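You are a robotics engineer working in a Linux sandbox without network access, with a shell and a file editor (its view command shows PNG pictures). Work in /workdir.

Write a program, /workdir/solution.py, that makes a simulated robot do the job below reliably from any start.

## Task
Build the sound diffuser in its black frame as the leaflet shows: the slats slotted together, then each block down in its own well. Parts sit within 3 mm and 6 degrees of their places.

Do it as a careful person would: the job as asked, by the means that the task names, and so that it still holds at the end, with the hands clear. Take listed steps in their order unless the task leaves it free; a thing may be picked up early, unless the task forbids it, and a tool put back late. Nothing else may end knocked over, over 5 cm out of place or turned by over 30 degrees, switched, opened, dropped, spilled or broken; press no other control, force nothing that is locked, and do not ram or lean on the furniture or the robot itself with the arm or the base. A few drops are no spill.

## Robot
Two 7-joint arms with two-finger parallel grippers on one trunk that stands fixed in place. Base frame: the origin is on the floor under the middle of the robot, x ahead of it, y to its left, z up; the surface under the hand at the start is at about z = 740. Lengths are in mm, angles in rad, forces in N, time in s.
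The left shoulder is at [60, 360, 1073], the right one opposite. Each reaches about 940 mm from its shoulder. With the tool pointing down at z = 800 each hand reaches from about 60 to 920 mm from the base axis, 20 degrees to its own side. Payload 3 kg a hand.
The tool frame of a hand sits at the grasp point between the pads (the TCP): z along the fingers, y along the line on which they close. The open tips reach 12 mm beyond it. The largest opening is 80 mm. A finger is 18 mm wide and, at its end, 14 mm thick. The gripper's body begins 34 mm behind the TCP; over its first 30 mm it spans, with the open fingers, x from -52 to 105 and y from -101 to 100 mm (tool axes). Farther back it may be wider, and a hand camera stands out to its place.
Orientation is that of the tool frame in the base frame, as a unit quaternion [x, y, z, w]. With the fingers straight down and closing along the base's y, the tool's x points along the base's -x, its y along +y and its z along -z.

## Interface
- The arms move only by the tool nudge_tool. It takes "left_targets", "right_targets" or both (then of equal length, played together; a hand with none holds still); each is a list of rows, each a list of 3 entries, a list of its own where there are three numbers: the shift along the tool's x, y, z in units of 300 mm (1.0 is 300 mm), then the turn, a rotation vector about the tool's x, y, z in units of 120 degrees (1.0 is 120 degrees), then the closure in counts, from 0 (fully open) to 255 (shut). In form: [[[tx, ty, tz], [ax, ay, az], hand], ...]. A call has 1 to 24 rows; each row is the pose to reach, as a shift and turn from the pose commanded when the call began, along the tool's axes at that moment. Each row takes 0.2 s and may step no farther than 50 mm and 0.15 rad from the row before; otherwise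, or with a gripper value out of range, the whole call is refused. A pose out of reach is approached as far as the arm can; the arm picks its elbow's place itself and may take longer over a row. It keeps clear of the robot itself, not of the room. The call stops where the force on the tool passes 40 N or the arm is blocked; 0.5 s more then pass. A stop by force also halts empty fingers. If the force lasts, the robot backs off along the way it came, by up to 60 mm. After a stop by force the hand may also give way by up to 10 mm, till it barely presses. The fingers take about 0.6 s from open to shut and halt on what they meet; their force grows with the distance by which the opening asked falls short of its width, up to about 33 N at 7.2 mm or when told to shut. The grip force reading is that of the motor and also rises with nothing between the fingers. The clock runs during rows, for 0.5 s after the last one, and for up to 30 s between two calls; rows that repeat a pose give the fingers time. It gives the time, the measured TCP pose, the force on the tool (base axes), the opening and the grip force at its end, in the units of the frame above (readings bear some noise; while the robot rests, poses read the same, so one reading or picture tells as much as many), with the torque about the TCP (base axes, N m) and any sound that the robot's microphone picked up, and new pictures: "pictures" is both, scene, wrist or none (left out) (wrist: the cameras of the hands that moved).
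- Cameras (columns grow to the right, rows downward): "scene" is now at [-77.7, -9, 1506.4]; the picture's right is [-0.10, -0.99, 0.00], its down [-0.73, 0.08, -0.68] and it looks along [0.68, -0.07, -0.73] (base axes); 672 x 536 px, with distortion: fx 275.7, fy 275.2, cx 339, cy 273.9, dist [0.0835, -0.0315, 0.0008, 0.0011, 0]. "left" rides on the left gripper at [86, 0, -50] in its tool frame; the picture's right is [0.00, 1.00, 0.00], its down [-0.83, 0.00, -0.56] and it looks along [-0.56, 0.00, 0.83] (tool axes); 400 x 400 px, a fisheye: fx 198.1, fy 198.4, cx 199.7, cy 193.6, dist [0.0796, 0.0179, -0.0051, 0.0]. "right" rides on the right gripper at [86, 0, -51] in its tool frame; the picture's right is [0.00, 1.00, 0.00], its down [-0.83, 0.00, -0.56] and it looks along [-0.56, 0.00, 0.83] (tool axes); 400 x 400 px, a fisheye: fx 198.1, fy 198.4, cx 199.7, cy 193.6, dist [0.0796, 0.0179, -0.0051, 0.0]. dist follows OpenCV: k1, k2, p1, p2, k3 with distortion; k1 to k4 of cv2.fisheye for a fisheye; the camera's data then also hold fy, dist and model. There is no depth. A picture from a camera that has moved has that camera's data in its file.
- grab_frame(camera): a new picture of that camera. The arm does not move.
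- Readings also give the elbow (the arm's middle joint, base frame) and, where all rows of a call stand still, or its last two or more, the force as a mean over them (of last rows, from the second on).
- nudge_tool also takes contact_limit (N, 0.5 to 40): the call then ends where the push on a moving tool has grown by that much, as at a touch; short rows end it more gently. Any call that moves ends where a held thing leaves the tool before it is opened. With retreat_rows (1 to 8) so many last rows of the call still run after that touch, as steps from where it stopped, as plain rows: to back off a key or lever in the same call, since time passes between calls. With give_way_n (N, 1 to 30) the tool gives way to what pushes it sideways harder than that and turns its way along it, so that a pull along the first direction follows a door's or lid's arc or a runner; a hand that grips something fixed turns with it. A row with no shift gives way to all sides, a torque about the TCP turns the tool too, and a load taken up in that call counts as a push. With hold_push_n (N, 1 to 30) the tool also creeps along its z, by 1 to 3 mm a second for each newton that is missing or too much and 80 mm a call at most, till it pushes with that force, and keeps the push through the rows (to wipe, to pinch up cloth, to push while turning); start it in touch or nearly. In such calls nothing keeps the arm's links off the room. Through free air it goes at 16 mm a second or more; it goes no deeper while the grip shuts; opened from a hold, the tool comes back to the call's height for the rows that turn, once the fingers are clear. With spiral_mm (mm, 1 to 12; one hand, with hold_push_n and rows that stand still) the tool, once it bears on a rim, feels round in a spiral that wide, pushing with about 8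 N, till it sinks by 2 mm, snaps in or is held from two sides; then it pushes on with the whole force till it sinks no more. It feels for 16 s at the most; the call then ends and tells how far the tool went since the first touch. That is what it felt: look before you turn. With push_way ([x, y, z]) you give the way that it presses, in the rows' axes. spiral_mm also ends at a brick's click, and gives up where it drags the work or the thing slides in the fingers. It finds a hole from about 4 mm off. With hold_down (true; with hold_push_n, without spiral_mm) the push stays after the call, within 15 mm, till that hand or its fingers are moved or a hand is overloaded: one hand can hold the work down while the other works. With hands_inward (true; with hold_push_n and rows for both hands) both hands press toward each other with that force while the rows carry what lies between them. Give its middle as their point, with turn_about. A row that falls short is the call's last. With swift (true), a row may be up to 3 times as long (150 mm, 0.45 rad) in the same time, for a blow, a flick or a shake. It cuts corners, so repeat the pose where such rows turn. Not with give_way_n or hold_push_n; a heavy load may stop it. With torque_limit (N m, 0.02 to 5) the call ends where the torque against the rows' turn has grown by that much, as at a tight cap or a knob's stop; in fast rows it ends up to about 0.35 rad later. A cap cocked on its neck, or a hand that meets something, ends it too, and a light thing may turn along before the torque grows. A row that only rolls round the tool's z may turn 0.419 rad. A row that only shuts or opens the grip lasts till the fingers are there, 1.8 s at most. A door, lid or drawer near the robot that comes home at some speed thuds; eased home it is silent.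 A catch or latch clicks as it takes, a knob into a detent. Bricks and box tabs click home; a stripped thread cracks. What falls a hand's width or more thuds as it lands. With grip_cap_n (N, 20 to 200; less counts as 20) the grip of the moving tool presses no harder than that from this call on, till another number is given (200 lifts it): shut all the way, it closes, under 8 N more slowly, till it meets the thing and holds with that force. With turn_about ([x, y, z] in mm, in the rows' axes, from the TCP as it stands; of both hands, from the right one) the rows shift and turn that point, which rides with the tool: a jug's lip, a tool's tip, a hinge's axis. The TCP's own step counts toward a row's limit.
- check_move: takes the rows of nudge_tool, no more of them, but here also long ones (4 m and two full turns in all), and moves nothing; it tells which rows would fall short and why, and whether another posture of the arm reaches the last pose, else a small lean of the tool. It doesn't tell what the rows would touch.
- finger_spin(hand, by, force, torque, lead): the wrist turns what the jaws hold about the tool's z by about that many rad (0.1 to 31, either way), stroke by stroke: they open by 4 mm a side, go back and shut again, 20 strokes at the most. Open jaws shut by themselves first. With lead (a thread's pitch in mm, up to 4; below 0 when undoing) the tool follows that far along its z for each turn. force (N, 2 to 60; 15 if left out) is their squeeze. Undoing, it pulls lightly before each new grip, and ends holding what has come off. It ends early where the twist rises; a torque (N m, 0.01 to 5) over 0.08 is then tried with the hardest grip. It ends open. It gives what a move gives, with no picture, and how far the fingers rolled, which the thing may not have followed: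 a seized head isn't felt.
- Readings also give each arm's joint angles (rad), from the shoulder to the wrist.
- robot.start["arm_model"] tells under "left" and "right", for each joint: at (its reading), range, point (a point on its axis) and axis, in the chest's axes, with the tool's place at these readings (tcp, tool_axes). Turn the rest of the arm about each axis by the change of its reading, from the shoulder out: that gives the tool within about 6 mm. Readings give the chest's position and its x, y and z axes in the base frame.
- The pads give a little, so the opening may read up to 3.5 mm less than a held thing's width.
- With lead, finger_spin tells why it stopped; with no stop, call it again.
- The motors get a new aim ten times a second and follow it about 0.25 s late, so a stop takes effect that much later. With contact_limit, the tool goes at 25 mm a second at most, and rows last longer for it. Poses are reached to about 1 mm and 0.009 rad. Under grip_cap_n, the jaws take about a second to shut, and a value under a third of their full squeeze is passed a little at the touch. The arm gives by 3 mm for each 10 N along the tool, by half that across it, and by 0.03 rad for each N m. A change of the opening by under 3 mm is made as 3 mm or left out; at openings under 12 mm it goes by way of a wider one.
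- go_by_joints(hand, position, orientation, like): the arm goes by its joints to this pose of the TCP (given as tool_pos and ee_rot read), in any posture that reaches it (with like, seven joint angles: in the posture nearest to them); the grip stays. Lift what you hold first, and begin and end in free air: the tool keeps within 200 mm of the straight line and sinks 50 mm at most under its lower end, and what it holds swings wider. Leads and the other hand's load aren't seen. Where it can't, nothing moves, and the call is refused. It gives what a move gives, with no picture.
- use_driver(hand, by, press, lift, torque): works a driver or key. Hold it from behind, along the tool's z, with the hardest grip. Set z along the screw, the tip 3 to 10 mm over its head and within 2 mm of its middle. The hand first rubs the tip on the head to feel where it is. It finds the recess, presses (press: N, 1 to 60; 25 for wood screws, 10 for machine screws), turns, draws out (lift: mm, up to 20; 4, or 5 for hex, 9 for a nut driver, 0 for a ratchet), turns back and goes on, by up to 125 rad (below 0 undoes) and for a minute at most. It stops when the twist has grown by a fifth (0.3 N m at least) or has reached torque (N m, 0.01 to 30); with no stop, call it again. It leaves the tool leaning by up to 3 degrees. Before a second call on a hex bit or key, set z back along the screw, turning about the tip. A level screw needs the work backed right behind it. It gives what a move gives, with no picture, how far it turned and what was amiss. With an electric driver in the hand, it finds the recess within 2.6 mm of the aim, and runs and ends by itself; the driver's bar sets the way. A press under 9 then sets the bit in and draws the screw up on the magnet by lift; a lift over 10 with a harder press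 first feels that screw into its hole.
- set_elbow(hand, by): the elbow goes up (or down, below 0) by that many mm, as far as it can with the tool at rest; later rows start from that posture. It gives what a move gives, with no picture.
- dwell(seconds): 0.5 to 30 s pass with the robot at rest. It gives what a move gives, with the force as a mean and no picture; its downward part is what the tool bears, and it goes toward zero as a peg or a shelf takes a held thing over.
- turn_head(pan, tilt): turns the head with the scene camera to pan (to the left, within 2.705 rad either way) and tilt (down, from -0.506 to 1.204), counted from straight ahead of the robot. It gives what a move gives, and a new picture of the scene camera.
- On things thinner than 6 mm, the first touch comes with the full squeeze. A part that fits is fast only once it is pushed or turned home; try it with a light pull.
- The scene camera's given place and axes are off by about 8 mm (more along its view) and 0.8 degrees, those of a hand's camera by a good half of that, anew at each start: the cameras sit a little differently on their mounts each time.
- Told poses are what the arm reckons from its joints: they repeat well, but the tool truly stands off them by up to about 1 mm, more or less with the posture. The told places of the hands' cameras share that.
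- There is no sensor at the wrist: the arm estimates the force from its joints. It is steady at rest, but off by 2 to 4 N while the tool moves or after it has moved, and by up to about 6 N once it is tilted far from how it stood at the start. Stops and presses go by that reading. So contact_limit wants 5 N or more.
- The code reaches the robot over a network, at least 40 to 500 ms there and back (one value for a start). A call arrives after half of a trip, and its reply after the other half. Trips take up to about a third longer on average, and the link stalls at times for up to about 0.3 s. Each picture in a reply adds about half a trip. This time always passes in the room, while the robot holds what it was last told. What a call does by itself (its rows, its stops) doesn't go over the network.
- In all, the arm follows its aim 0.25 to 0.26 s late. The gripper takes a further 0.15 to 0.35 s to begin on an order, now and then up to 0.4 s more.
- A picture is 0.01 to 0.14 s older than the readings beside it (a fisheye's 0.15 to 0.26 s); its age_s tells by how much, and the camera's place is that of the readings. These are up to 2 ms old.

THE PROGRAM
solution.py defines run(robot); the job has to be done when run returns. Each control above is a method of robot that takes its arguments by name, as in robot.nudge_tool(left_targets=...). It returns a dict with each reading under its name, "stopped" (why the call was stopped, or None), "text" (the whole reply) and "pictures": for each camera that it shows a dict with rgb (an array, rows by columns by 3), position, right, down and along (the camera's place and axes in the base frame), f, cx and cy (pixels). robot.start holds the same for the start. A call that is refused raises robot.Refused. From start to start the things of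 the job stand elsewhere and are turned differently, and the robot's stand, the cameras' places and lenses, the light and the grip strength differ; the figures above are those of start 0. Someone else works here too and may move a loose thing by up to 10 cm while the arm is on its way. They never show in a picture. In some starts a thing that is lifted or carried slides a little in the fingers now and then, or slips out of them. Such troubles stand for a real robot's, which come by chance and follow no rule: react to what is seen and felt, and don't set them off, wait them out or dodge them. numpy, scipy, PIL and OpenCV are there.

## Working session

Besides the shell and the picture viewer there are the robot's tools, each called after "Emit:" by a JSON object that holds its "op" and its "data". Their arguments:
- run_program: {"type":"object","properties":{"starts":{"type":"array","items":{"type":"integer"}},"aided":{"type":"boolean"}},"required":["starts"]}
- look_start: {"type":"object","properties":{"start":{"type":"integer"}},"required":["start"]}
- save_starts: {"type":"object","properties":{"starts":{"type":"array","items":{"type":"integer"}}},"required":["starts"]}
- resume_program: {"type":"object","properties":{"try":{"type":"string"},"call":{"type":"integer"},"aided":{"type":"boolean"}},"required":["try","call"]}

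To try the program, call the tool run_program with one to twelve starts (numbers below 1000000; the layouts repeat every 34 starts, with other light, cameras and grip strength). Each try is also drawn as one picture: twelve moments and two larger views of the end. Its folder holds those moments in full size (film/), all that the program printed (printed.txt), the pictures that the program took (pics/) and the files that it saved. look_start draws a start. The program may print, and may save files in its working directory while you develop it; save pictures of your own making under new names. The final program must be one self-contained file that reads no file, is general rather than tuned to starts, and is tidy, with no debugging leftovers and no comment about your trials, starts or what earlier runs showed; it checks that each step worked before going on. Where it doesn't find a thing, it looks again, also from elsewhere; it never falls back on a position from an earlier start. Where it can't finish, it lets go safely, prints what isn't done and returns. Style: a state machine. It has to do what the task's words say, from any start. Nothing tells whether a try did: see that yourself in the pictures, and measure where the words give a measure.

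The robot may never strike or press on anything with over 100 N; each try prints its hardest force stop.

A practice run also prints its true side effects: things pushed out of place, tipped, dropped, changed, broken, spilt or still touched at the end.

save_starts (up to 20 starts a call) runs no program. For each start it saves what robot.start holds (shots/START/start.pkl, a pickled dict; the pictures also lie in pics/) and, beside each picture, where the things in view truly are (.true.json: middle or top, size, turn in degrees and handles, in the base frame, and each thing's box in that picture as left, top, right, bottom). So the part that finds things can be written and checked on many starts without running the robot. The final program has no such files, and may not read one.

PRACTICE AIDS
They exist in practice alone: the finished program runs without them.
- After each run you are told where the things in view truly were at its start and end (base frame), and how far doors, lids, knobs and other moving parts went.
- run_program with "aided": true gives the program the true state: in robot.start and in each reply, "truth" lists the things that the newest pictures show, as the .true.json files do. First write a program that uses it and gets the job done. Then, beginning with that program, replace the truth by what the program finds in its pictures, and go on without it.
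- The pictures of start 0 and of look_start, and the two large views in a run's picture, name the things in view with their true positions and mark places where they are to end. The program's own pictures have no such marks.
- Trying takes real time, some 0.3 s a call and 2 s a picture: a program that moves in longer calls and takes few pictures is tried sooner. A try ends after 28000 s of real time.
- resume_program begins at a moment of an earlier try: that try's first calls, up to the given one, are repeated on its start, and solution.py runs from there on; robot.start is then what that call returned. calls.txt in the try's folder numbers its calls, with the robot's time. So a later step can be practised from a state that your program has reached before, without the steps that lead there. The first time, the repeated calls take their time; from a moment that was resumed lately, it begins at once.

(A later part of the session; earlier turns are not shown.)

View /workdir/tmp/t.png

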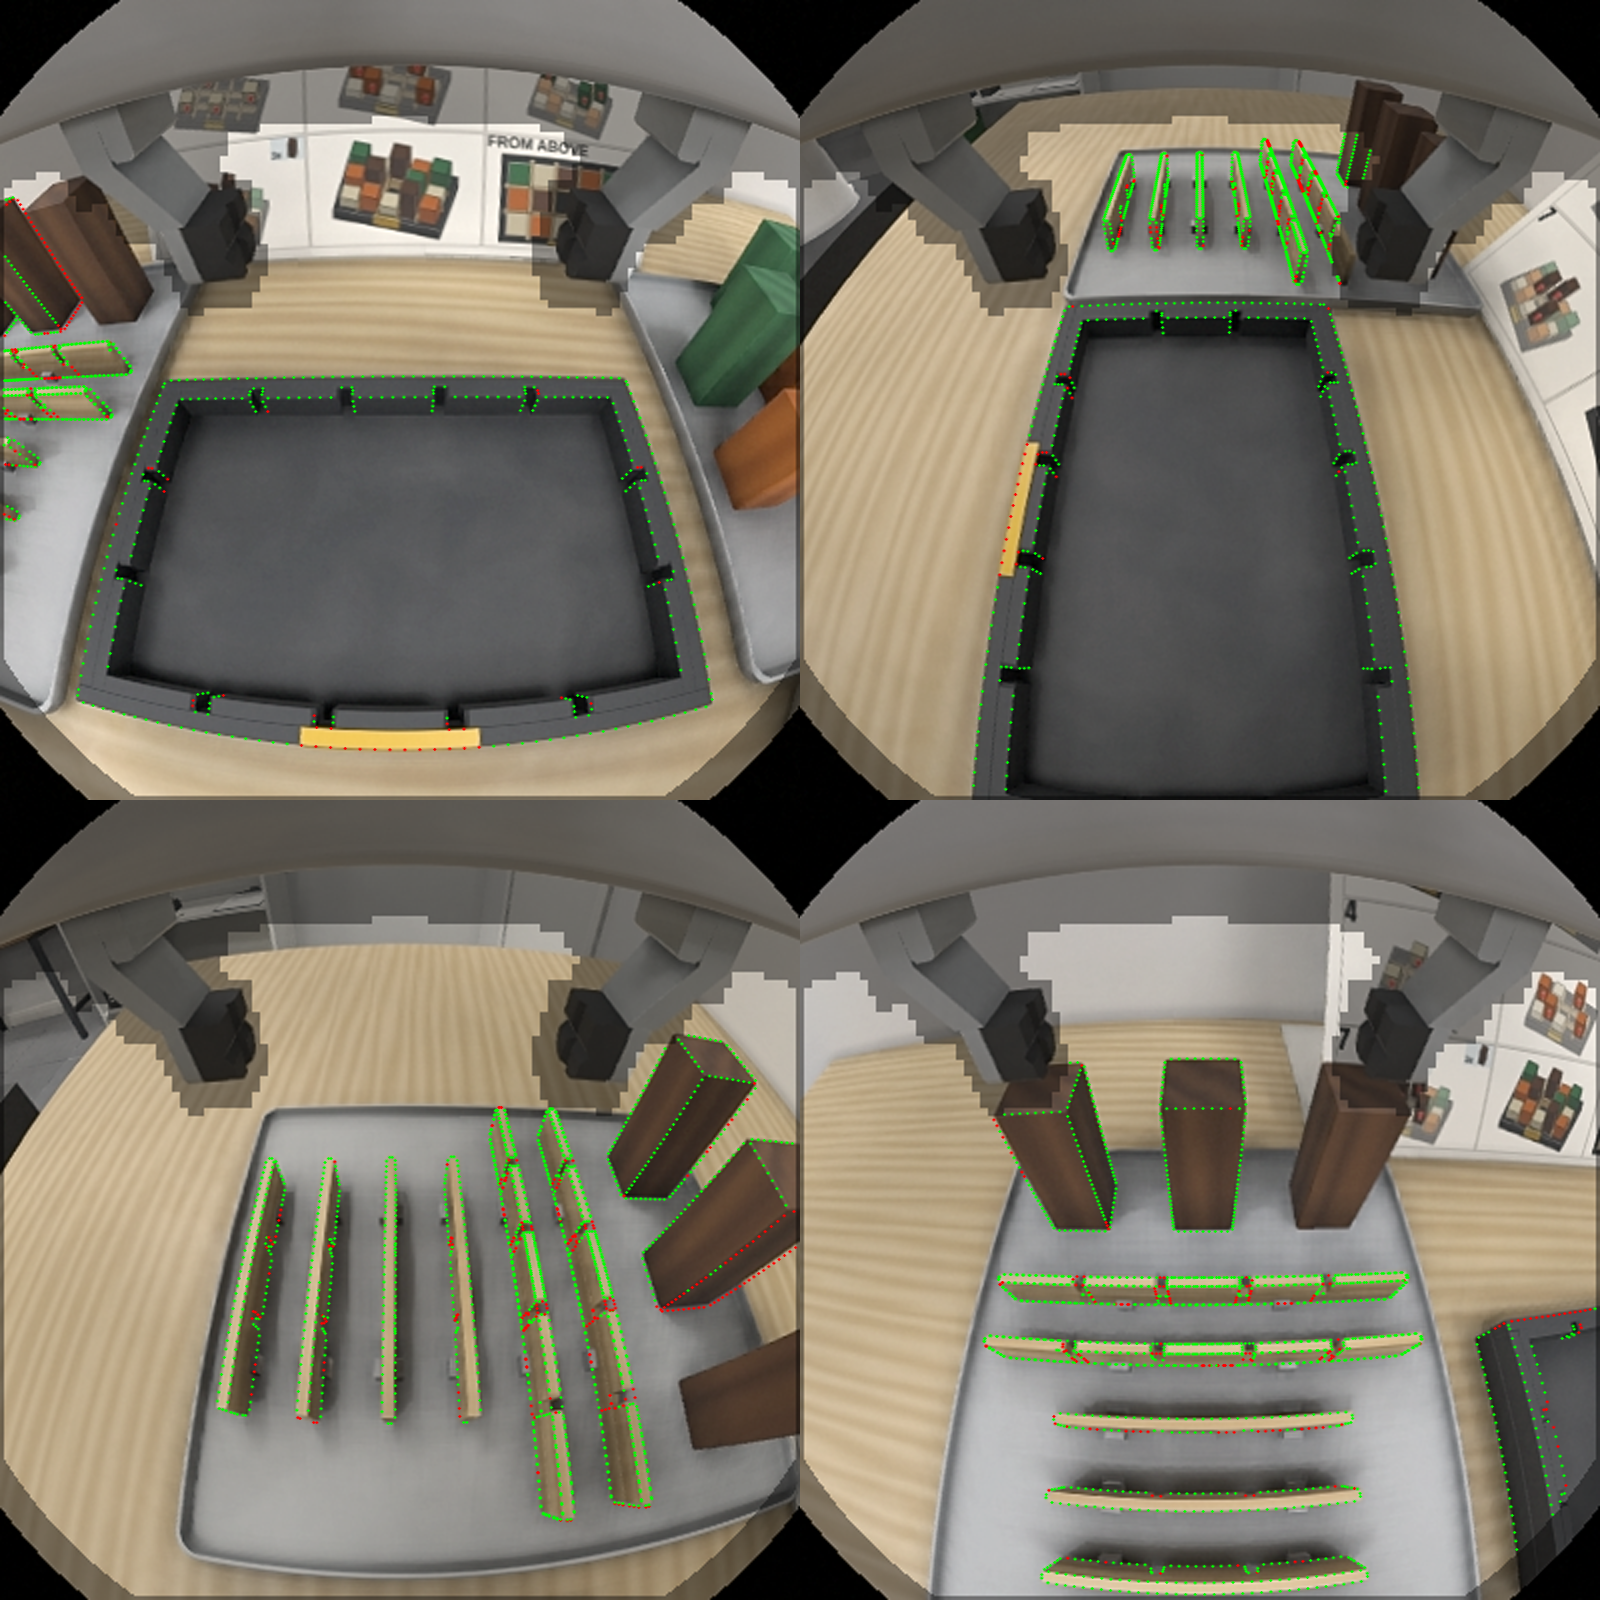

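```bash
cd /workdir; ls; ls src tmp runs; cat src/a_model.py
```

```text
pics
runs
shots
solution.py
src
start0
tmp
runs:
002_start1
004_start0
005_start0
006_start0
007_start0

src:
a_model.py
b_vision.py

tmp:
S.py
cam.py
colstat.py
dbg.py
e1.py
e2.py
e3.py
e4.py
fitdims.py
lib0.py
o.png
sheet.py
sheet0.png
sheet1.png
sheet2.png
t.png
t1.py
tile.py
v.npy
"""Build the sound diffuser that the leaflet shows.

Every thing on the table is modelled as a few boxes. The hand cameras are calibrated on the black
frame, and the parts are located by fitting the edges of their models to the pictures. A state
machine (class Job) then brings one part after the other to its place and checks it there.
Lengths are in mm and poses are 4 x 4 matrices in the base frame, unless something else is said.
"""
import itertools
from collections import Counter
from dataclasses import dataclass
from enum import Enum, auto

import cv2
import numpy as np
from scipy.spatial.transform import Rotation

# ---------------------------------------------------------------------------------------------
# Poses
# ---------------------------------------------------------------------------------------------

DEGREE = np.pi / 180


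def shift(x=0.0, y=0.0, z=0.0):
    pose = np.eye(4)
    pose[:3, 3] = x, y, z
    return pose


def turn(x=0.0, y=0.0, z=0.0):
    """The pose that turns by this rotation vector."""
    pose = np.eye(4)
    pose[:3, :3] = cv2.Rodrigues(np.array([x, y, z], float))[0]
    return pose


def step(six):
    """The pose for a shift and a rotation vector."""
    return shift(*six[:3]) @ turn(*six[3:])


def inverse(pose):
    back = np.eye(4)
    back[:3, :3] = pose[:3, :3].T
    back[:3, 3] = -pose[:3, :3].T @ pose[:3, 3]
    return back


def carry(pose, points):
    return np.asarray(points, float) @ pose[:3, :3].T + pose[:3, 3]


def rotation_vector(pose):
    return Rotation.from_matrix(pose[:3, :3]).as_rotvec()


def distance(a, b):
    return float(np.linalg.norm(a[:3, 3] - b[:3, 3]))


def angle(a, b):
    return float(np.linalg.norm(rotation_vector(inverse(a) @ b)))


def unit(vectors):
    return vectors / (np.linalg.norm(vectors, axis=-1, keepdims=True) + 1e-12)


DOWN = turn(y=np.pi)                # the tool with its fingers straight down

# ---------------------------------------------------------------------------------------------
# The things
# ---------------------------------------------------------------------------------------------

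TABLE = 740.0
TRAY = 4.0                          # a tray's floor over the table
FLOOR, RIM = 18.0, 33.0             # the frame's floor and the top of its walls, over the table
PITCH = 45.0                        # from well to well
SLAT_HEIGHT = 28.0

# The leaflet's view from above, with the frame's yellow tab at the bottom, and its steps.
WELLS = (("green", "white", "brown", "orange", "green"),
         ("orange", "brown", None, "green", "white"),
         ("white", "orange", "white", "brown", "orange"))
STEPS = ("long slat", "short slat", "white block", "orange block", "green block", "brown block")


class Shape:
    """A union of boxes, with sample points on its outer edges and on its faces."""

    def __init__(self, colour, boxes, spacing=4.0):
        self.colour = colour
        self.boxes = np.array(boxes, float).reshape(-1, 3, 2).transpose(0, 2, 1)   # box, end, axis
        self.hull = np.array([[self.boxes[:, 0].min(0), self.boxes[:, 1].max(0)]])
        self.size = self.hull[0, 1] - self.hull[0, 0]
        self.corners = np.array(list(itertools.product(*self.hull[0].T)))
        edges, faces = [], []
        for box in self.boxes:
            size, axes = box[1] - box[0], np.eye(3)
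            for i, j, k in ((0, 1, 2), (1, 2, 0), (2, 0, 1)):
                for sj, sk in itertools.product((-1, 1), repeat=2):
                    a, b = sj * axes[j], sk * axes[k]
                    for t in self._spread(size[i], spacing):
                        point = box.mean(0) + t * axes[i] + (a + b) * size / 2
                        if not self._inside(point + 0.1 * np.array([a - b, b - a, a + b])).any():
                            edges.append((point, axes[i], a, b, -b * size, -a * size))
                for side, s, t in itertools.product((-1, 1), self._spread(size[j], 2.5 * spacing),
                                                    self._spread(size[k], 2.5 * spacing)):
                    normal = side * axes[i]
                    point = box.mean(0) + normal * size / 2 + s * axes[j] + t * axes[k]
                    if not self._inside(point[None] + 0.1 * normal)[0]:
                        faces.append((point, normal))
        # An edge sample: point, tangent, the normals of its two faces, the ways across these faces.
        self.edges = np.array(edges).transpose(1, 0, 2)
        self.faces = np.array(faces).transpose(1, 0, 2)

    @staticmethod
    def _spread(length, spacing):
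        count = max(int(length / spacing), 2)
        return ((np.arange(count) + 0.5) / count - 0.5) * max(length - 2.0, 2.0)

    def _inside(self, points):
        points = points[:, None]
        return ((points >= self.boxes[:, 0]) & (points <= self.boxes[:, 1])).all(2).any(1)


def teeth(half_length, slots):
    """The stretches of a bar that lie between its slots."""
    slot = 6.6
    cuts = [(i - (slots - 1) / 2) * PITCH + side * slot / 2 for i in range(slots) for side in (-1, 1)]
    ends = [-half_length, *cuts, half_length]
    return list(zip(ends[::2], ends[1::2]))


def slat_shape(length, slots, slots_up):
    half, upper, lower = length / 2, (0, SLAT_HEIGHT / 2), (-SLAT_HEIGHT / 2, 0)
    back, comb = (lower, upper) if slots_up else (upper, lower)
    return Shape("wood", [((-half, half), (-2.5, 2.5), back)]
                 + [(tooth, (-2.5, 2.5), comb) for tooth in teeth(half, slots)])


def block_shape(colour, height):
    return Shape(colour, [((-19, 19), (-19, 19), (-height / 2, height / 2))])


def frame_shape():
    """The origin lies under the frame's middle, and x points away from the yellow tab."""
    wall = (FLOOR, RIM)
    boxes = [((-77.5, 77.5), (-122.5, 122.5), (0, FLOOR))]
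    for side in (-1, 1):
        def span(a, b):
            return sorted((side * a, side * b))
        boxes += [(span(71, 77.5), (-122.5, 122.5), wall), ((-71, 71), span(116, 122.5), wall)]
        boxes += [(span(65, 71), tooth, wall) for tooth in teeth(116, 4)]
        boxes += [(tooth, span(110, 116), wall) for tooth in teeth(65, 2)]
    return Shape("black", boxes, spacing=5.0)


SHAPES = {"frame": frame_shape(),
          "long slat": slat_shape(231, 4, slots_up=True),
          "short slat": slat_shape(141, 2, slots_up=False),
          "white block": block_shape("white", 45),
          "orange block": block_shape("orange", 65),
          "green block": block_shape("green", 85),
          "brown block": block_shape("brown", 105)}


@dataclass(eq=False)
class Body:
    kind: str
    pose: np.ndarray

    @property
    def shape(self):
        return SHAPES[self.kind]

    @property
    def is_slat(self):
        return self.kind.endswith("slat")

    @property
    def corners(self):
        return carry(self.pose, self.shape.corners)


@dataclass(eq=False)
class Seat:
    """A place in the frame, with its pose in the frame's axes and the part that sits there."""
    kind: str
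    name: str
    pose: np.ndarray
    part: Body = None


def make_seats():
    def seat(kind, name, x, y, yaw=0.0):
        return Seat(kind, f"{kind}, {name}", shift(x, y, FLOOR + SHAPES[kind].size[2] / 2) @ turn(z=yaw))

    seats = [seat("long slat", f"row {i + 1}", (0.5 - i) * PITCH, 0, np.pi / 2) for i in range(2)]
    seats += [seat("short slat", f"column {j + 1}", 0, (1.5 - j) * PITCH) for j in range(4)]
    seats += [seat(f"{colour} block", f"row {i + 1}, column {j + 1}", (1 - i) * PITCH, (2 - j) * PITCH)
              for i, row in enumerate(WELLS) for j, colour in enumerate(row) if colour]
    return sorted(seats, key=lambda s: STEPS.index(s.kind))


def hand_boxes(opening):
    """The hand in its tool frame: first the fingers (6 boxes), then its body (3), then the rest."""
    boxes = []
    for width, (near, far), reach in ((9, (0, 14), (-10, 12)), (10, (6, 21), (-22, -10)),
                                      (11, (2, 27), (-34, -22))):
        boxes += [((-width, width), sorted((side * (opening / 2 + near), side * (opening / 2 + far))), reach)
                  for side in (-1, 1)]
    boxes += [((-19, 19), (-101, 101), (-50, -34)), ((-26, 26), (-103, 103), (-72, -50)),
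              ((-33, 33), (-104, 104), (-125, -72)),
              ((-52, -26), (-22, 22), (-90, -50)),          # connector
              ((68, 105), (-15, 15), (-70, -31)),           # camera
              ((26, 80), (-8, 8), (-95, -52)),              # its bracket
              ((-58, 58), (-58, 58), (-265, -125))]         # wrist
    return np.array(boxes, float).transpose(0, 2, 1)


def crosses(start, ends, boxes, margin=0.0):
    """Which of the lines from start to ends pass through one of the boxes?"""
    way = ends - start
    way = np.where(np.abs(way) < 1e-9, 1e-9, way)[:, None]
    a, b = (boxes[:, 0] - margin - start) / way, (boxes[:, 1] + margin - start) / way
    enter, leave = np.minimum(a, b).max(2), np.maximum(a, b).min(2)
    return ((enter < leave) & (enter < 1) & (leave > 0)).any(1)


def solids(pose, boxes):
    """Boxes at a pose, as rows of centre, three axes and half sizes."""
    rows = np.empty((len(boxes), 5, 3))
    rows[:, 0], rows[:, 1:4] = carry(pose, boxes.mean(1)), pose[:3, :3].T
    rows[:, 4] = (boxes[:, 1] - boxes[:, 0]) / 2
    return rows


def gaps(a, b):
    """For each pair of solids a lower bound of their distance, below 0 if they may overlap."""
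    between = b[None, :, 0] - a[:, None, 0]
    cosines = np.abs(np.einsum("aik,bjk->abij", a[:, 1:4], b[:, 1:4]))
    along_a = (np.abs(np.einsum("aik,abk->abi", a[:, 1:4], between))
               - a[:, None, 4] - np.einsum("abij,bj->abi", cosines, b[:, 4]))
    along_b = (np.abs(np.einsum("bjk,abk->abj", b[:, 1:4], between))
               - b[None, :, 4] - np.einsum("abij,ai->abj", cosines, a[:, 4]))
    return np.maximum(along_a.max(2), along_b.max(2))
```

```bash
cd /workdir; cat src/b_vision.py; cat tmp/dbg.py; cat tmp/t1.py; cat tmp/lib0.py
```

```text
# ---------------------------------------------------------------------------------------------
# Pictures
# ---------------------------------------------------------------------------------------------

# Colours relative to the table top: log(red / green) and log(blue / green) with their spreads,
# and the range of the log brightness.
COLOURS = {"wood": (0.01, -0.03, 0.04, 0.06, -1.3, 0.6),
           "white": (-0.075, 0.10, 0.025, 0.04, -0.75, 0.6),
           "grey": (-0.13, 0.25, 0.035, 0.05, -0.4, 0.7),
           "black": (-0.13, 0.26, 0.04, 0.06, -2.8, -0.65),
           "orange": (0.44, -0.39, 0.09, 0.12, -1.6, 0.2),
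           "green": (-0.52, -0.07, 0.14, 0.11, -2.0, -0.2),
           "brown": (0.16, 0.02, 0.06, 0.07, -2.0, -0.5),
           "yellow": (0.10, -0.85, 0.08, 0.25, -1.0, 0.3)}
TABLE_RGB = np.array([170.0, 148.0, 113.0], np.float32)
NOISE_FLOOR = 10.0


def log_colour(rgb):
    logs = np.log(np.maximum(rgb, 0) + NOISE_FLOOR)
    return np.stack([logs[..., 0] - logs[..., 1], logs[..., 2] - logs[..., 1], logs.mean(-1)], -1)


def balanced(rgb):
    """The picture, scaled so that the table top has its standard colour."""
    pixels = cv2.blur(rgb, (3, 3))[::3, ::3].reshape(-1, 3)
    pixels = pixels[pixels.mean(1) > 60]
    if not len(pixels):
        return rgb
    tints, tint = log_colour(pixels)[:, :2], log_colour(TABLE_RGB)[:2]
    for spread in (0.12, 0.09, 0.07, 0.05, 0.04, 0.04):
        weights = np.exp(-0.5 * (((tints - tint) / [0.6 * spread, spread]) ** 2).sum(1)) + 1e-12
        tint = weights @ tints / weights.sum()
    return rgb * (TABLE_RGB * weights.sum() / (weights @ pixels)).astype(np.float32)


def colour_shares(rgb):
    """For each colour, the probability that a pixel has it."""
    u, v, light = np.moveaxis(log_colour(cv2.GaussianBlur(rgb, (0, 0), 0.7)) - log_colour(TABLE_RGB), -1, 0)
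    odds = {}
    for name, (u0, v0, du, dv, darkest, brightest) in COLOURS.items():
        beyond = (light - np.clip(light, darkest, brightest)) / 0.08
        odds[name] = (1 + (((u - u0) / du) ** 2 + ((v - v0) / dv) ** 2 + beyond ** 2) / 8) ** -5
    total = sum(odds.values()) + 1e-4
    return {name: (value / total).astype(np.float32) for name, value in odds.items()}


def sample(image, pixels):
    """The image's values at pixels (... x 2), and 0 beyond its border."""
    flat = pixels.reshape(-1, 2).astype(np.float32)
    padded = np.resize(flat, (len(flat) // 1024 + 1, 1024, 2))
    values = cv2.remap(image, padded, None, cv2.INTER_LINEAR).reshape(-1, *image.shape[2:])
    return values[:len(flat)].reshape(pixels.shape[:-1] + image.shape[2:])


class Camera:
    """A hand's camera. Its mount leads from its told pose to its true one."""

    def __init__(self):
        self.mount = np.eye(4)


class View:
    """A fisheye picture of a hand's camera, taken with the tool at rest."""

    def __init__(self, picture, camera, tool, opening):
        self.camera, self.tool = camera, tool
        self.told = shift(*picture["position"])
        self.told[:3, :3] = Rotation.from_matrix(
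            np.array([picture["right"], picture["down"], picture["along"]]).T).as_matrix()
        self.focal = np.array([picture["f"], picture["fy"]])
        self.centre = np.array([picture["cx"], picture["cy"]])
        self.lens = np.array(picture["dist"], float)
        self.rgb = balanced(picture["rgb"].astype(np.float32))
        self.shares = colour_shares(self.rgb)
        self.clear = self._clear_pixels(picture["rgb"], opening)

    @property
    def pose(self):
        return self.told @ self.camera.mount

    def project(self, points):
        local = carry(inverse(self.pose), points)
        radius = np.hypot(local[..., 0], local[..., 1]) + 1e-9
        theta = np.minimum(np.arctan2(radius, local[..., 2]), 1.5)
        bent = theta * (1 + theta ** 2 * np.polyval(self.lens[::-1], theta ** 2))
        return local[..., :2] * (bent / radius)[..., None] * self.focal + self.centre

    def _clear_pixels(self, rgb, opening):
        """1 where the picture shows neither the hand itself nor the rim of the lens."""
        height, width = rgb.shape[:2]
        grid = np.stack(np.meshgrid(np.arange(1.5, width, 4), np.arange(1.5, height, 4)), -1)
        bent = (grid - self.centre) / self.focal
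        thetas = np.linspace(0, 1.5, 100)
        theta = np.interp(np.linalg.norm(bent, axis=-1),
                          thetas * (1 + thetas ** 2 * np.polyval(self.lens[::-1], thetas ** 2)), thetas)
        rays = np.dstack([unit(bent) * np.sin(theta)[..., None], np.cos(theta)]).reshape(-1, 3)
        in_tool = inverse(self.tool) @ self.pose
        covered = crosses(in_tool[:3, 3], carry(in_tool, 300 * rays), hand_boxes(opening)[:9], margin=1.0)
        clear = cv2.resize((~covered).reshape(grid.shape[:2]).astype(np.uint8), (width, height),
                           interpolation=cv2.INTER_NEAREST)
        columns, rows = np.meshgrid(np.arange(width), np.arange(height))
        clear &= np.hypot(columns - self.centre[0], rows - self.centre[1]) < 0.59 * width
        return cv2.erode(clear, np.ones((5, 5), np.uint8), borderValue=0).astype(np.float32)

    def sees(self, body, points, others):
        """Which of these points of the body are in plain sight?"""
        seen = sample(self.clear, self.project(points)) > 0.5
        for other in [body] + [o for o in others if o is not body]:
            if seen.any():
                back = inverse(other.pose)
                boxes = other.shape.boxes if other is body or other.kind == "frame" else other.shape.hull
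                margin = -0.1 if other is body else -0.6 if other.kind == "frame" or other.is_slat else 1.0
                seen[seen] = ~crosses(carry(back, self.pose[:3, 3]), carry(back, points[seen]), boxes, margin)
        return seen


# ---------------------------------------------------------------------------------------------
# Fitting models to pictures
# ---------------------------------------------------------------------------------------------

class Matches:
    """The edge samples of a body that a view shows, each with the picture's best edge near it."""

    def __init__(self, view, body, others, reach):
        self.view, self.body = view, body
        point = carry(body.pose, body.shape.edges[0])
        tangent, first, second, over_first, over_second = body.shape.edges[1:] @ body.pose[:3, :3].T
        to_eye = view.pose[:3, 3] - point
        faces_eye = np.array([(to_eye * first).sum(1) > 0, (to_eye * second).sum(1) > 0])
        pixel = view.project(point)
        along = view.project(point + 0.5 * tangent) - pixel
        across = unit(along)[:, ::-1] * [1, -1]
        across *= np.sign(((view.project(point + first + second) - pixel) * across).sum(1))[:, None]
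        face_widths = [np.abs(((view.project(point + over) - pixel) * across).sum(1))
                       for over in (over_first, over_second)]
        crease = faces_eye.all(0)
        keep = faces_eye.any(0) & ~(crease & (np.minimum(*face_widths) < 3.0))
        keep &= np.abs((unit(to_eye) * tangent).sum(1)) < 0.97
        keep[keep] = view.sees(body, point[keep], others)

        self.points, self.across, self.crease = body.shape.edges[0][keep], across[keep], crease[keep]
        self.scale = view.focal[0] / np.linalg.norm(to_eye[keep], axis=1)            # pixels per mm
        self.offsets, self.strengths = self._search(pixel[keep], unit(along[keep]), reach)
        self.targets = pixel[keep] + self.across * self.offsets[:, None]
        self.weights = np.clip(self.strengths / 0.45, 0, 1) ** 2 * np.clip(self.scale, 0.4, 1.5)

    def _search(self, pixel, along, reach):
        """Offset and strength of the best edge across each sample. It has the body's colour inside."""
        offsets = np.arange(-reach - 2.5, reach + 2.6, 0.5)
        line = pixel[:, None] + self.across[:, None] * offsets[None, :, None]
        band = line[None] + along[None, :, None] * np.arange(-1.0, 1.1)[:, None, None, None]
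        rgb = sample(self.view.rgb, band).mean(0)
        own = sample(self.view.shares[self.body.shape.colour], band).mean(0)
        clear = sample(self.view.clear, line)[:, 4:-4]
        rise = np.linalg.norm(rgb[:, 6:-2] - rgb[:, 2:-6], axis=2)
        contrast = rise / (np.linalg.norm(rgb[:, 4:-4], axis=2) + 40)
        inside, outside = own[:, :-8], own[:, 8:]
        fitting = np.where(self.crease[:, None], np.minimum(inside, outside),
                           inside * (1 + 0.6 * np.maximum(inside - outside, 0)))
        strength = (np.sqrt(contrast) * (0.15 + fitting) * clear)[:, 1:-1]
        before, at, after = rise[:, :-2], rise[:, 1:-1], rise[:, 2:]
        strength *= (at >= before) & (at > after)
        offsets = offsets[5:-5]
        best = np.arange(len(pixel)), (strength * np.exp(-(offsets / reach) ** 2)).argmax(1)
        refined = (before - after)[best] / np.minimum(2 * (before - 2 * at + after)[best], -1e-6)
        return offsets[best[1]] + 0.5 * np.clip(refined, -0.5, 0.5), strength[best]

    def errors(self):
        pixel = self.view.project(carry(self.body.pose, self.points))
        return ((pixel - self.targets) * self.across).sum(1)

    def agreeing(self):
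        """Which samples have a real edge where the model says?"""
        return (self.strengths > 0.2) & (np.abs(self.errors()) < np.maximum(1.0, 0.6 * self.scale))


def fit(views, bodies, others, place, spreads, reaches):
    """Move things by place(x) until the bodies' edges lie on those of the views.

    spreads are the standard deviations of x beforehand, and reaches the distances in pixels within
    which edges are sought, round by round. Gives the last matches and the spreads that are left.
    """
    spreads = np.asarray(spreads, float)
    x, known = np.zeros(len(spreads)), np.eye(len(spreads))           # in units of the spreads
    for reach in reaches:
        place(x * spreads)
        matches = [Matches(view, body, others, reach) for view in views for body in bodies]
        weights = np.concatenate([m.weights for m in matches])

        def errors(at):
            place(at * spreads)
            return np.concatenate([m.errors() for m in matches])

        error = errors(x)
        slopes = np.array([(errors(x + 0.01 * e) - error) / 0.01 for e in np.eye(len(x))]).T
        change = np.zeros(len(x))
        for tolerance in np.geomspace(reach, max(reach / 5, 0.5), 6):
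            trust = weights / (1 + ((error + slopes @ change) / tolerance) ** 2) ** 2
            known = slopes.T @ (slopes * trust[:, None]) + np.eye(len(x))
            change = -np.linalg.solve(known, slopes.T @ (trust * error) + x)
        x += change
    place(x * spreads)
    return matches, spreads * np.sqrt(np.diag(np.linalg.inv(known)))


def support(matches):
    """The share of the edge samples that the pictures bear out."""
    return sum(m.agreeing().sum() for m in matches) / (sum(len(m.points) for m in matches) + 8)


def adjust(views, bodies, others, spreads, reaches, axes=None):
    """Fit bodies that move as one, along and about the given axes. Gives the support."""
    axes = shift(*bodies[0].pose[:3, 3]) if axes is None else axes
    in_axes = [inverse(axes) @ body.pose for body in bodies]

    def place(x):
        moved = axes @ step(x)
        for body, pose in zip(bodies, in_axes):
            body.pose = moved @ pose

    return support(fit(views, bodies, others, place, spreads, reaches)[0])


def coverage(views, body, others):
    """The share of the body's visible faces that shows its colour, and the share that is visible."""
    point, normal = carry(body.pose, body.shape.faces[0]), body.shape.faces[1] @ body.pose[:3, :3].T
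    coloured = seen = facing = 1e-9
    for view in views:
        weights = np.maximum((unit(view.pose[:3, 3] - point) * normal).sum(1) - 0.15, 0)
        facing += weights.sum()
        weights *= view.sees(body, point, others)
        seen += weights.sum()
        coloured += weights @ sample(view.shares[body.shape.colour], view.project(point))
    return coloured / seen, seen / facing


# ---------------------------------------------------------------------------------------------
# Finding things anywhere
# ---------------------------------------------------------------------------------------------

class Plan:
    """What the views show on a level plane, as square maps with x down the rows and y across."""
    CELL = 1.6

    def __init__(self, views, middle, radius, height):
        self.views, self.middle = views, np.asarray(middle, float)
        self.half = int(radius / self.CELL)
        ticks = np.arange(-self.half, self.half + 1) * self.CELL
        x, y = np.meshgrid(self.middle[0] + ticks, self.middle[1] + ticks, indexing="ij")
        points = np.stack([x, y, np.full_like(x, height)], -1)
        self.pixels = [view.project(points) for view in views]
        self.weights = []
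        for view, pixels in zip(views, self.pixels):
            steepness = np.maximum(unit(view.pose[:3, 3] - points)[..., 2], 0)
            self.weights.append(sample(view.clear, pixels) * steepness.astype(np.float32) ** 4)
        self.total = sum(self.weights) + 0.005

    def _mean(self, maps):
        return sum(m * w for m, w in zip(maps, self.weights)) / self.total

    def share(self, colour):
        return self._mean(sample(v.shares[colour], p) for v, p in zip(self.views, self.pixels))

    def edges(self):
        """The edges' strength (0 to 1) times cosine and sine of twice their normal's angle."""
        cosines, sines = [], []
        for view, pixels in zip(self.views, self.pixels):
            image = cv2.GaussianBlur(log_colour(sample(view.rgb, pixels)), (0, 0), 0.7)
            dx, dy = np.gradient(image, self.CELL, axis=(0, 1))
            strength = (dx * dx + dy * dy).sum(2) + 0.02 ** 2
            cosines.append((dx * dx - dy * dy).sum(2) / strength)
            sines.append((2 * dx * dy).sum(2) / strength)
        return self._mean(cosines), self._mean(sines)

    def rectangles(self, colour, length, width, count):
        """The best rectangles of this size and colour, as score, x, y and yaw."""
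        own, (cosine, sine) = self.share(colour), self.edges()
        rows, columns = max(round(length / self.CELL), 1), max(round(width / self.CELL), 1)
        period = np.pi / 2 if length == width else np.pi
        found = []
        for yaw in np.linspace(0, period, int(period * length / 5), endpoint=False):
            matrix = cv2.getRotationMatrix2D((self.half, self.half), np.degrees(yaw), 1)

            def turned(image):
                return cv2.warpAffine(image.astype(np.float32), matrix, image.shape,
                                      flags=cv2.INTER_LINEAR | cv2.WARP_INVERSE_MAP)

            def weaker(image, dx, dy):
                return np.minimum(*[cv2.warpAffine(image, np.float32([[1, 0, s * dy], [0, 1, s * dx]]), image.shape)
                                    for s in (-0.5 / self.CELL, 0.5 / self.CELL)])

            edge = turned(cosine * np.cos(2 * yaw) + sine * np.sin(2 * yaw))
            ends = weaker(cv2.blur(edge, (columns | 1, 1)), length, 0)
            sides = weaker(cv2.blur(-edge, (1, rows | 1)), 0, width)
            end_share = max(width / (length + width), 0.15)
            score = (np.maximum(end_share * ends + (1 - end_share) * sides, 0)
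                     * cv2.blur(turned(own), (max(columns - 2, 1) | 1, (rows - 2) | 1)))
            for row, column in np.argwhere((score == cv2.dilate(score, np.ones((7, 7)))) & (score > 0.12)):
                offset = turn(z=yaw)[:2, :2] @ [row - self.half, column - self.half] * self.CELL
                found.append((float(score[row, column]), *(self.middle + offset), yaw))
        best = []
        for one in sorted(found, reverse=True):
            spots = [turn(z=-yaw)[:2, :2] @ [one[1] - x, one[2] - y] for _, x, y, yaw in best]
            if all(abs(a) > 0.4 * length or abs(b) > max(0.4 * width, 6) for a, b in spots):
                best.append(one)
                if len(best) == count:
                    break
        return best


import sys,json,glob,pickle,time
import numpy as np, cv2
np.set_printoptions(suppress=True,precision=2,linewidth=200)
def pic(path):
    p=json.load(open(path[:-4]+'.json')); p['rgb']=cv2.imread(path)[:,:,::-1].copy(); return p
def mkview(S,path,cam,opening=80):
    p=pic(path); told=np.eye(4); told[:3,:3]=np.array([p['right'],p['down'],p['along']]).T; told[:3,3]=p['position']
    nom=np.eye(4); nom[:3,:3]=np.array([[0,1,0],[-.827,0,-.562],[-.562,0,.827]]).T; nom[:3,3]=[86,0,-50.5]
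    return S.View(p,cam,told@np.linalg.inv(nom),opening)
def draw(S,view,bodies,others=None,sc=2,reach=2):
    im=np.clip(view.rgb,0,255)[:,:,::-1]; im=(255*(im/255.)**.8*(0.6+0.4*view.clear[...,None])).astype(np.uint8)
    im=cv2.resize(im,None,fx=sc,fy=sc,interpolation=cv2.INTER_CUBIC)
    for b in bodies:
        m=S.Matches(view,b,bodies if others is None else others,reach)
        for u,a in zip(view.project(S.carry(b.pose,m.points)),m.agreeing()):
            cv2.circle(im,tuple((((u+.5)*sc-.5)*16).astype(int)),14,(0,255,0) if a else (0,0,255),-1,cv2.LINE_AA,4)
    return im[::-1,::-1].copy()
PAL={'wood':(60,140,190),'white':(255,255,255),'grey':(150,150,150),'black':(90,0,0),'orange':(0,100,255),'green':(0,200,0),'brown':(120,0,160),'yellow':(0,255,255)}
def classes(view):
    return sum(view.shares[k][...,None]*np.array(c) for k,c in PAL.items()).astype(np.uint8)[::-1,::-1].copy()
def tile(ims,cols,out='/workdir/tmp/t.png'):
    ims=list(ims)
    while len(ims)%cols: ims.append(np.zeros_like(ims[0]))
    cv2.imwrite(out,np.vstack([np.hstack(ims[i:i+cols]) for i in range(0,len(ims),cols)]))
def show(T):
    from scipy.spatial.transform import Rotation
    return f"{T[:3,3].round(2)} {Rotation.from_matrix(T[:3,:3]).as_euler('xyz',degrees=True).round(2)}"
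import sys; sys.path.insert(0,'/workdir/tmp')
from dbg import *
t=time.time(); import S; print('import',time.time()-t, {k:(s.edges.shape[1],s.faces.shape[1]) for k,s in S.SHAPES.items()})
cam=S.Camera(); fs=sorted(glob.glob('runs/006_start0/pics/*left.png'))
t=time.time(); V=[mkview(S,f,cam) for f in fs]; print('views',(time.time()-t)/len(V))
t=time.time(); c=S.Plan([V[0]],(620,0),400,773).rectangles('black',245,155,3); print(np.array(c),time.time()-t)
fr=S.Body('frame',S.shift(c[0][1],c[0][2],740)@S.turn(z=c[0][3]-np.pi/2)); p0=fr.pose.copy()
def place(x): cam.mount=S.step(x[:6]); fr.pose=p0@S.step([x[6],x[7],x[8],0,0,x[9]])
t=time.time(); m,sp=S.fit([V[i] for i in (1,3,6,7)],[fr],[fr],place,[5,5,5,.01,.01,.01,15,15,.3,.03],(12,8,5,3,2,2)); print(time.time()-t,S.support(m),show(cam.mount),show(fr.pose),sp)
print([np.median(abs(k.errors()[k.agreeing()])).round(2) for k in m])
found=[fr]; VV=[V[9],V[12],V[13]]
for kind,n in (('brown block',5),('long slat',4),('short slat',8)):
    s=S.SHAPES[kind]; t=time.time(); c=S.Plan(VV,(650,255),280,743+s.size[2]).rectangles(s.colour,s.size[0],s.size[1],n); print(kind,time.time()-t)
    for sc,x,y,yaw in c:
        b=S.Body(kind,S.shift(x,y,743+s.size[2]/2)@S.turn(z=yaw)); su=S.adjust(VV,[b],found,[5,5,3,.002,.002,.1],(5,3,2))
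        print('  ',round(sc,2),round(x),round(y),round(np.degrees(yaw)),show(b.pose),round(su,2),np.round(S.coverage(VV,b,found),2))
        if su>.55: found.append(b)
tile([draw(S,V[i],found) for i in (3,6,12,13)],2)
import numpy as np, cv2, pickle
from scipy.spatial.transform import Rotation as Rot

def down(yaw=0.0, pitch=0.0):
    return Rot.from_euler('z', yaw) * Rot.from_euler('y', pitch) * Rot.from_quat([0, 1, 0, 0])

class Arm:
    def __init__(s, robot, name):
        s.r, s.n = robot, name
        s.last = robot.start
        s.p = np.array(robot.start[name + '_tool_pos'], float)
        s.R = Rot.from_quat(robot.start[name + '_ee_rot'])
        s.g = 0
    def rows(s, p, R, g, step=45., turn=0.14):
        d = s.R.inv().apply(np.asarray(p, float) - s.p)
        w = (s.R.inv() * R).as_rotvec()
        n = int(max(1, np.ceil(np.linalg.norm(d) / step), np.ceil(np.linalg.norm(w) / turn)))
        return n, d, w
    def go(s, p=None, R=None, g=None, step=45., hold=0, show=True, **kw):
        p = s.p if p is None else np.asarray(p, float)
        R = s.R if R is None else R
        g = s.g if g is None else g
        while True:
            n, d, w = s.rows(p, R, g, step)
            m = min(n, 24 - hold)
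            rows = [[list(d * (i + 1) / n / 300), list(w * (i + 1) / n / np.radians(120)), int(g)] for i in range(m)]
            if m == n: rows += [rows[-1]] * hold
            k = dict(kw)
            if m < n: k.pop('pictures', None)
            o = s.r.nudge_tool(**{s.n + '_targets': rows}, **k)
            s.last = o; s.g = g
            s.p = s.p + s.R.apply(d * m / n); s.R = s.R * Rot.from_rotvec(w * m / n)
            mp = np.array(o[s.n + '_tool_pos']); mR = Rot.from_quat(o[s.n + '_ee_rot'])
            if show: print(s.n, 't', o['time_s'], 'cmd', s.p.round(1), 'err', (mp - s.p).round(1), 'rot', np.degrees((mR * s.R.inv()).as_rotvec()).round(2), 'F', o[s.n + '_contact_force'], 'T', o[s.n + '_torque'], 'w', o[s.n + '_gripper_width'], o[s.n + '_gripper_force'], o['stopped'])
            if o['stopped'] or np.linalg.norm(mp - s.p) > 2.5 or (mR * s.R.inv()).magnitude() > 0.02:
                print('  TEXT', [l for l in o['text'].split('\n') if not l.startswith(('left_', 'right_', 'chest', 'head', 'time'))])
                s.p, s.R = mp, mR
                return o
            if m == n: return o
```

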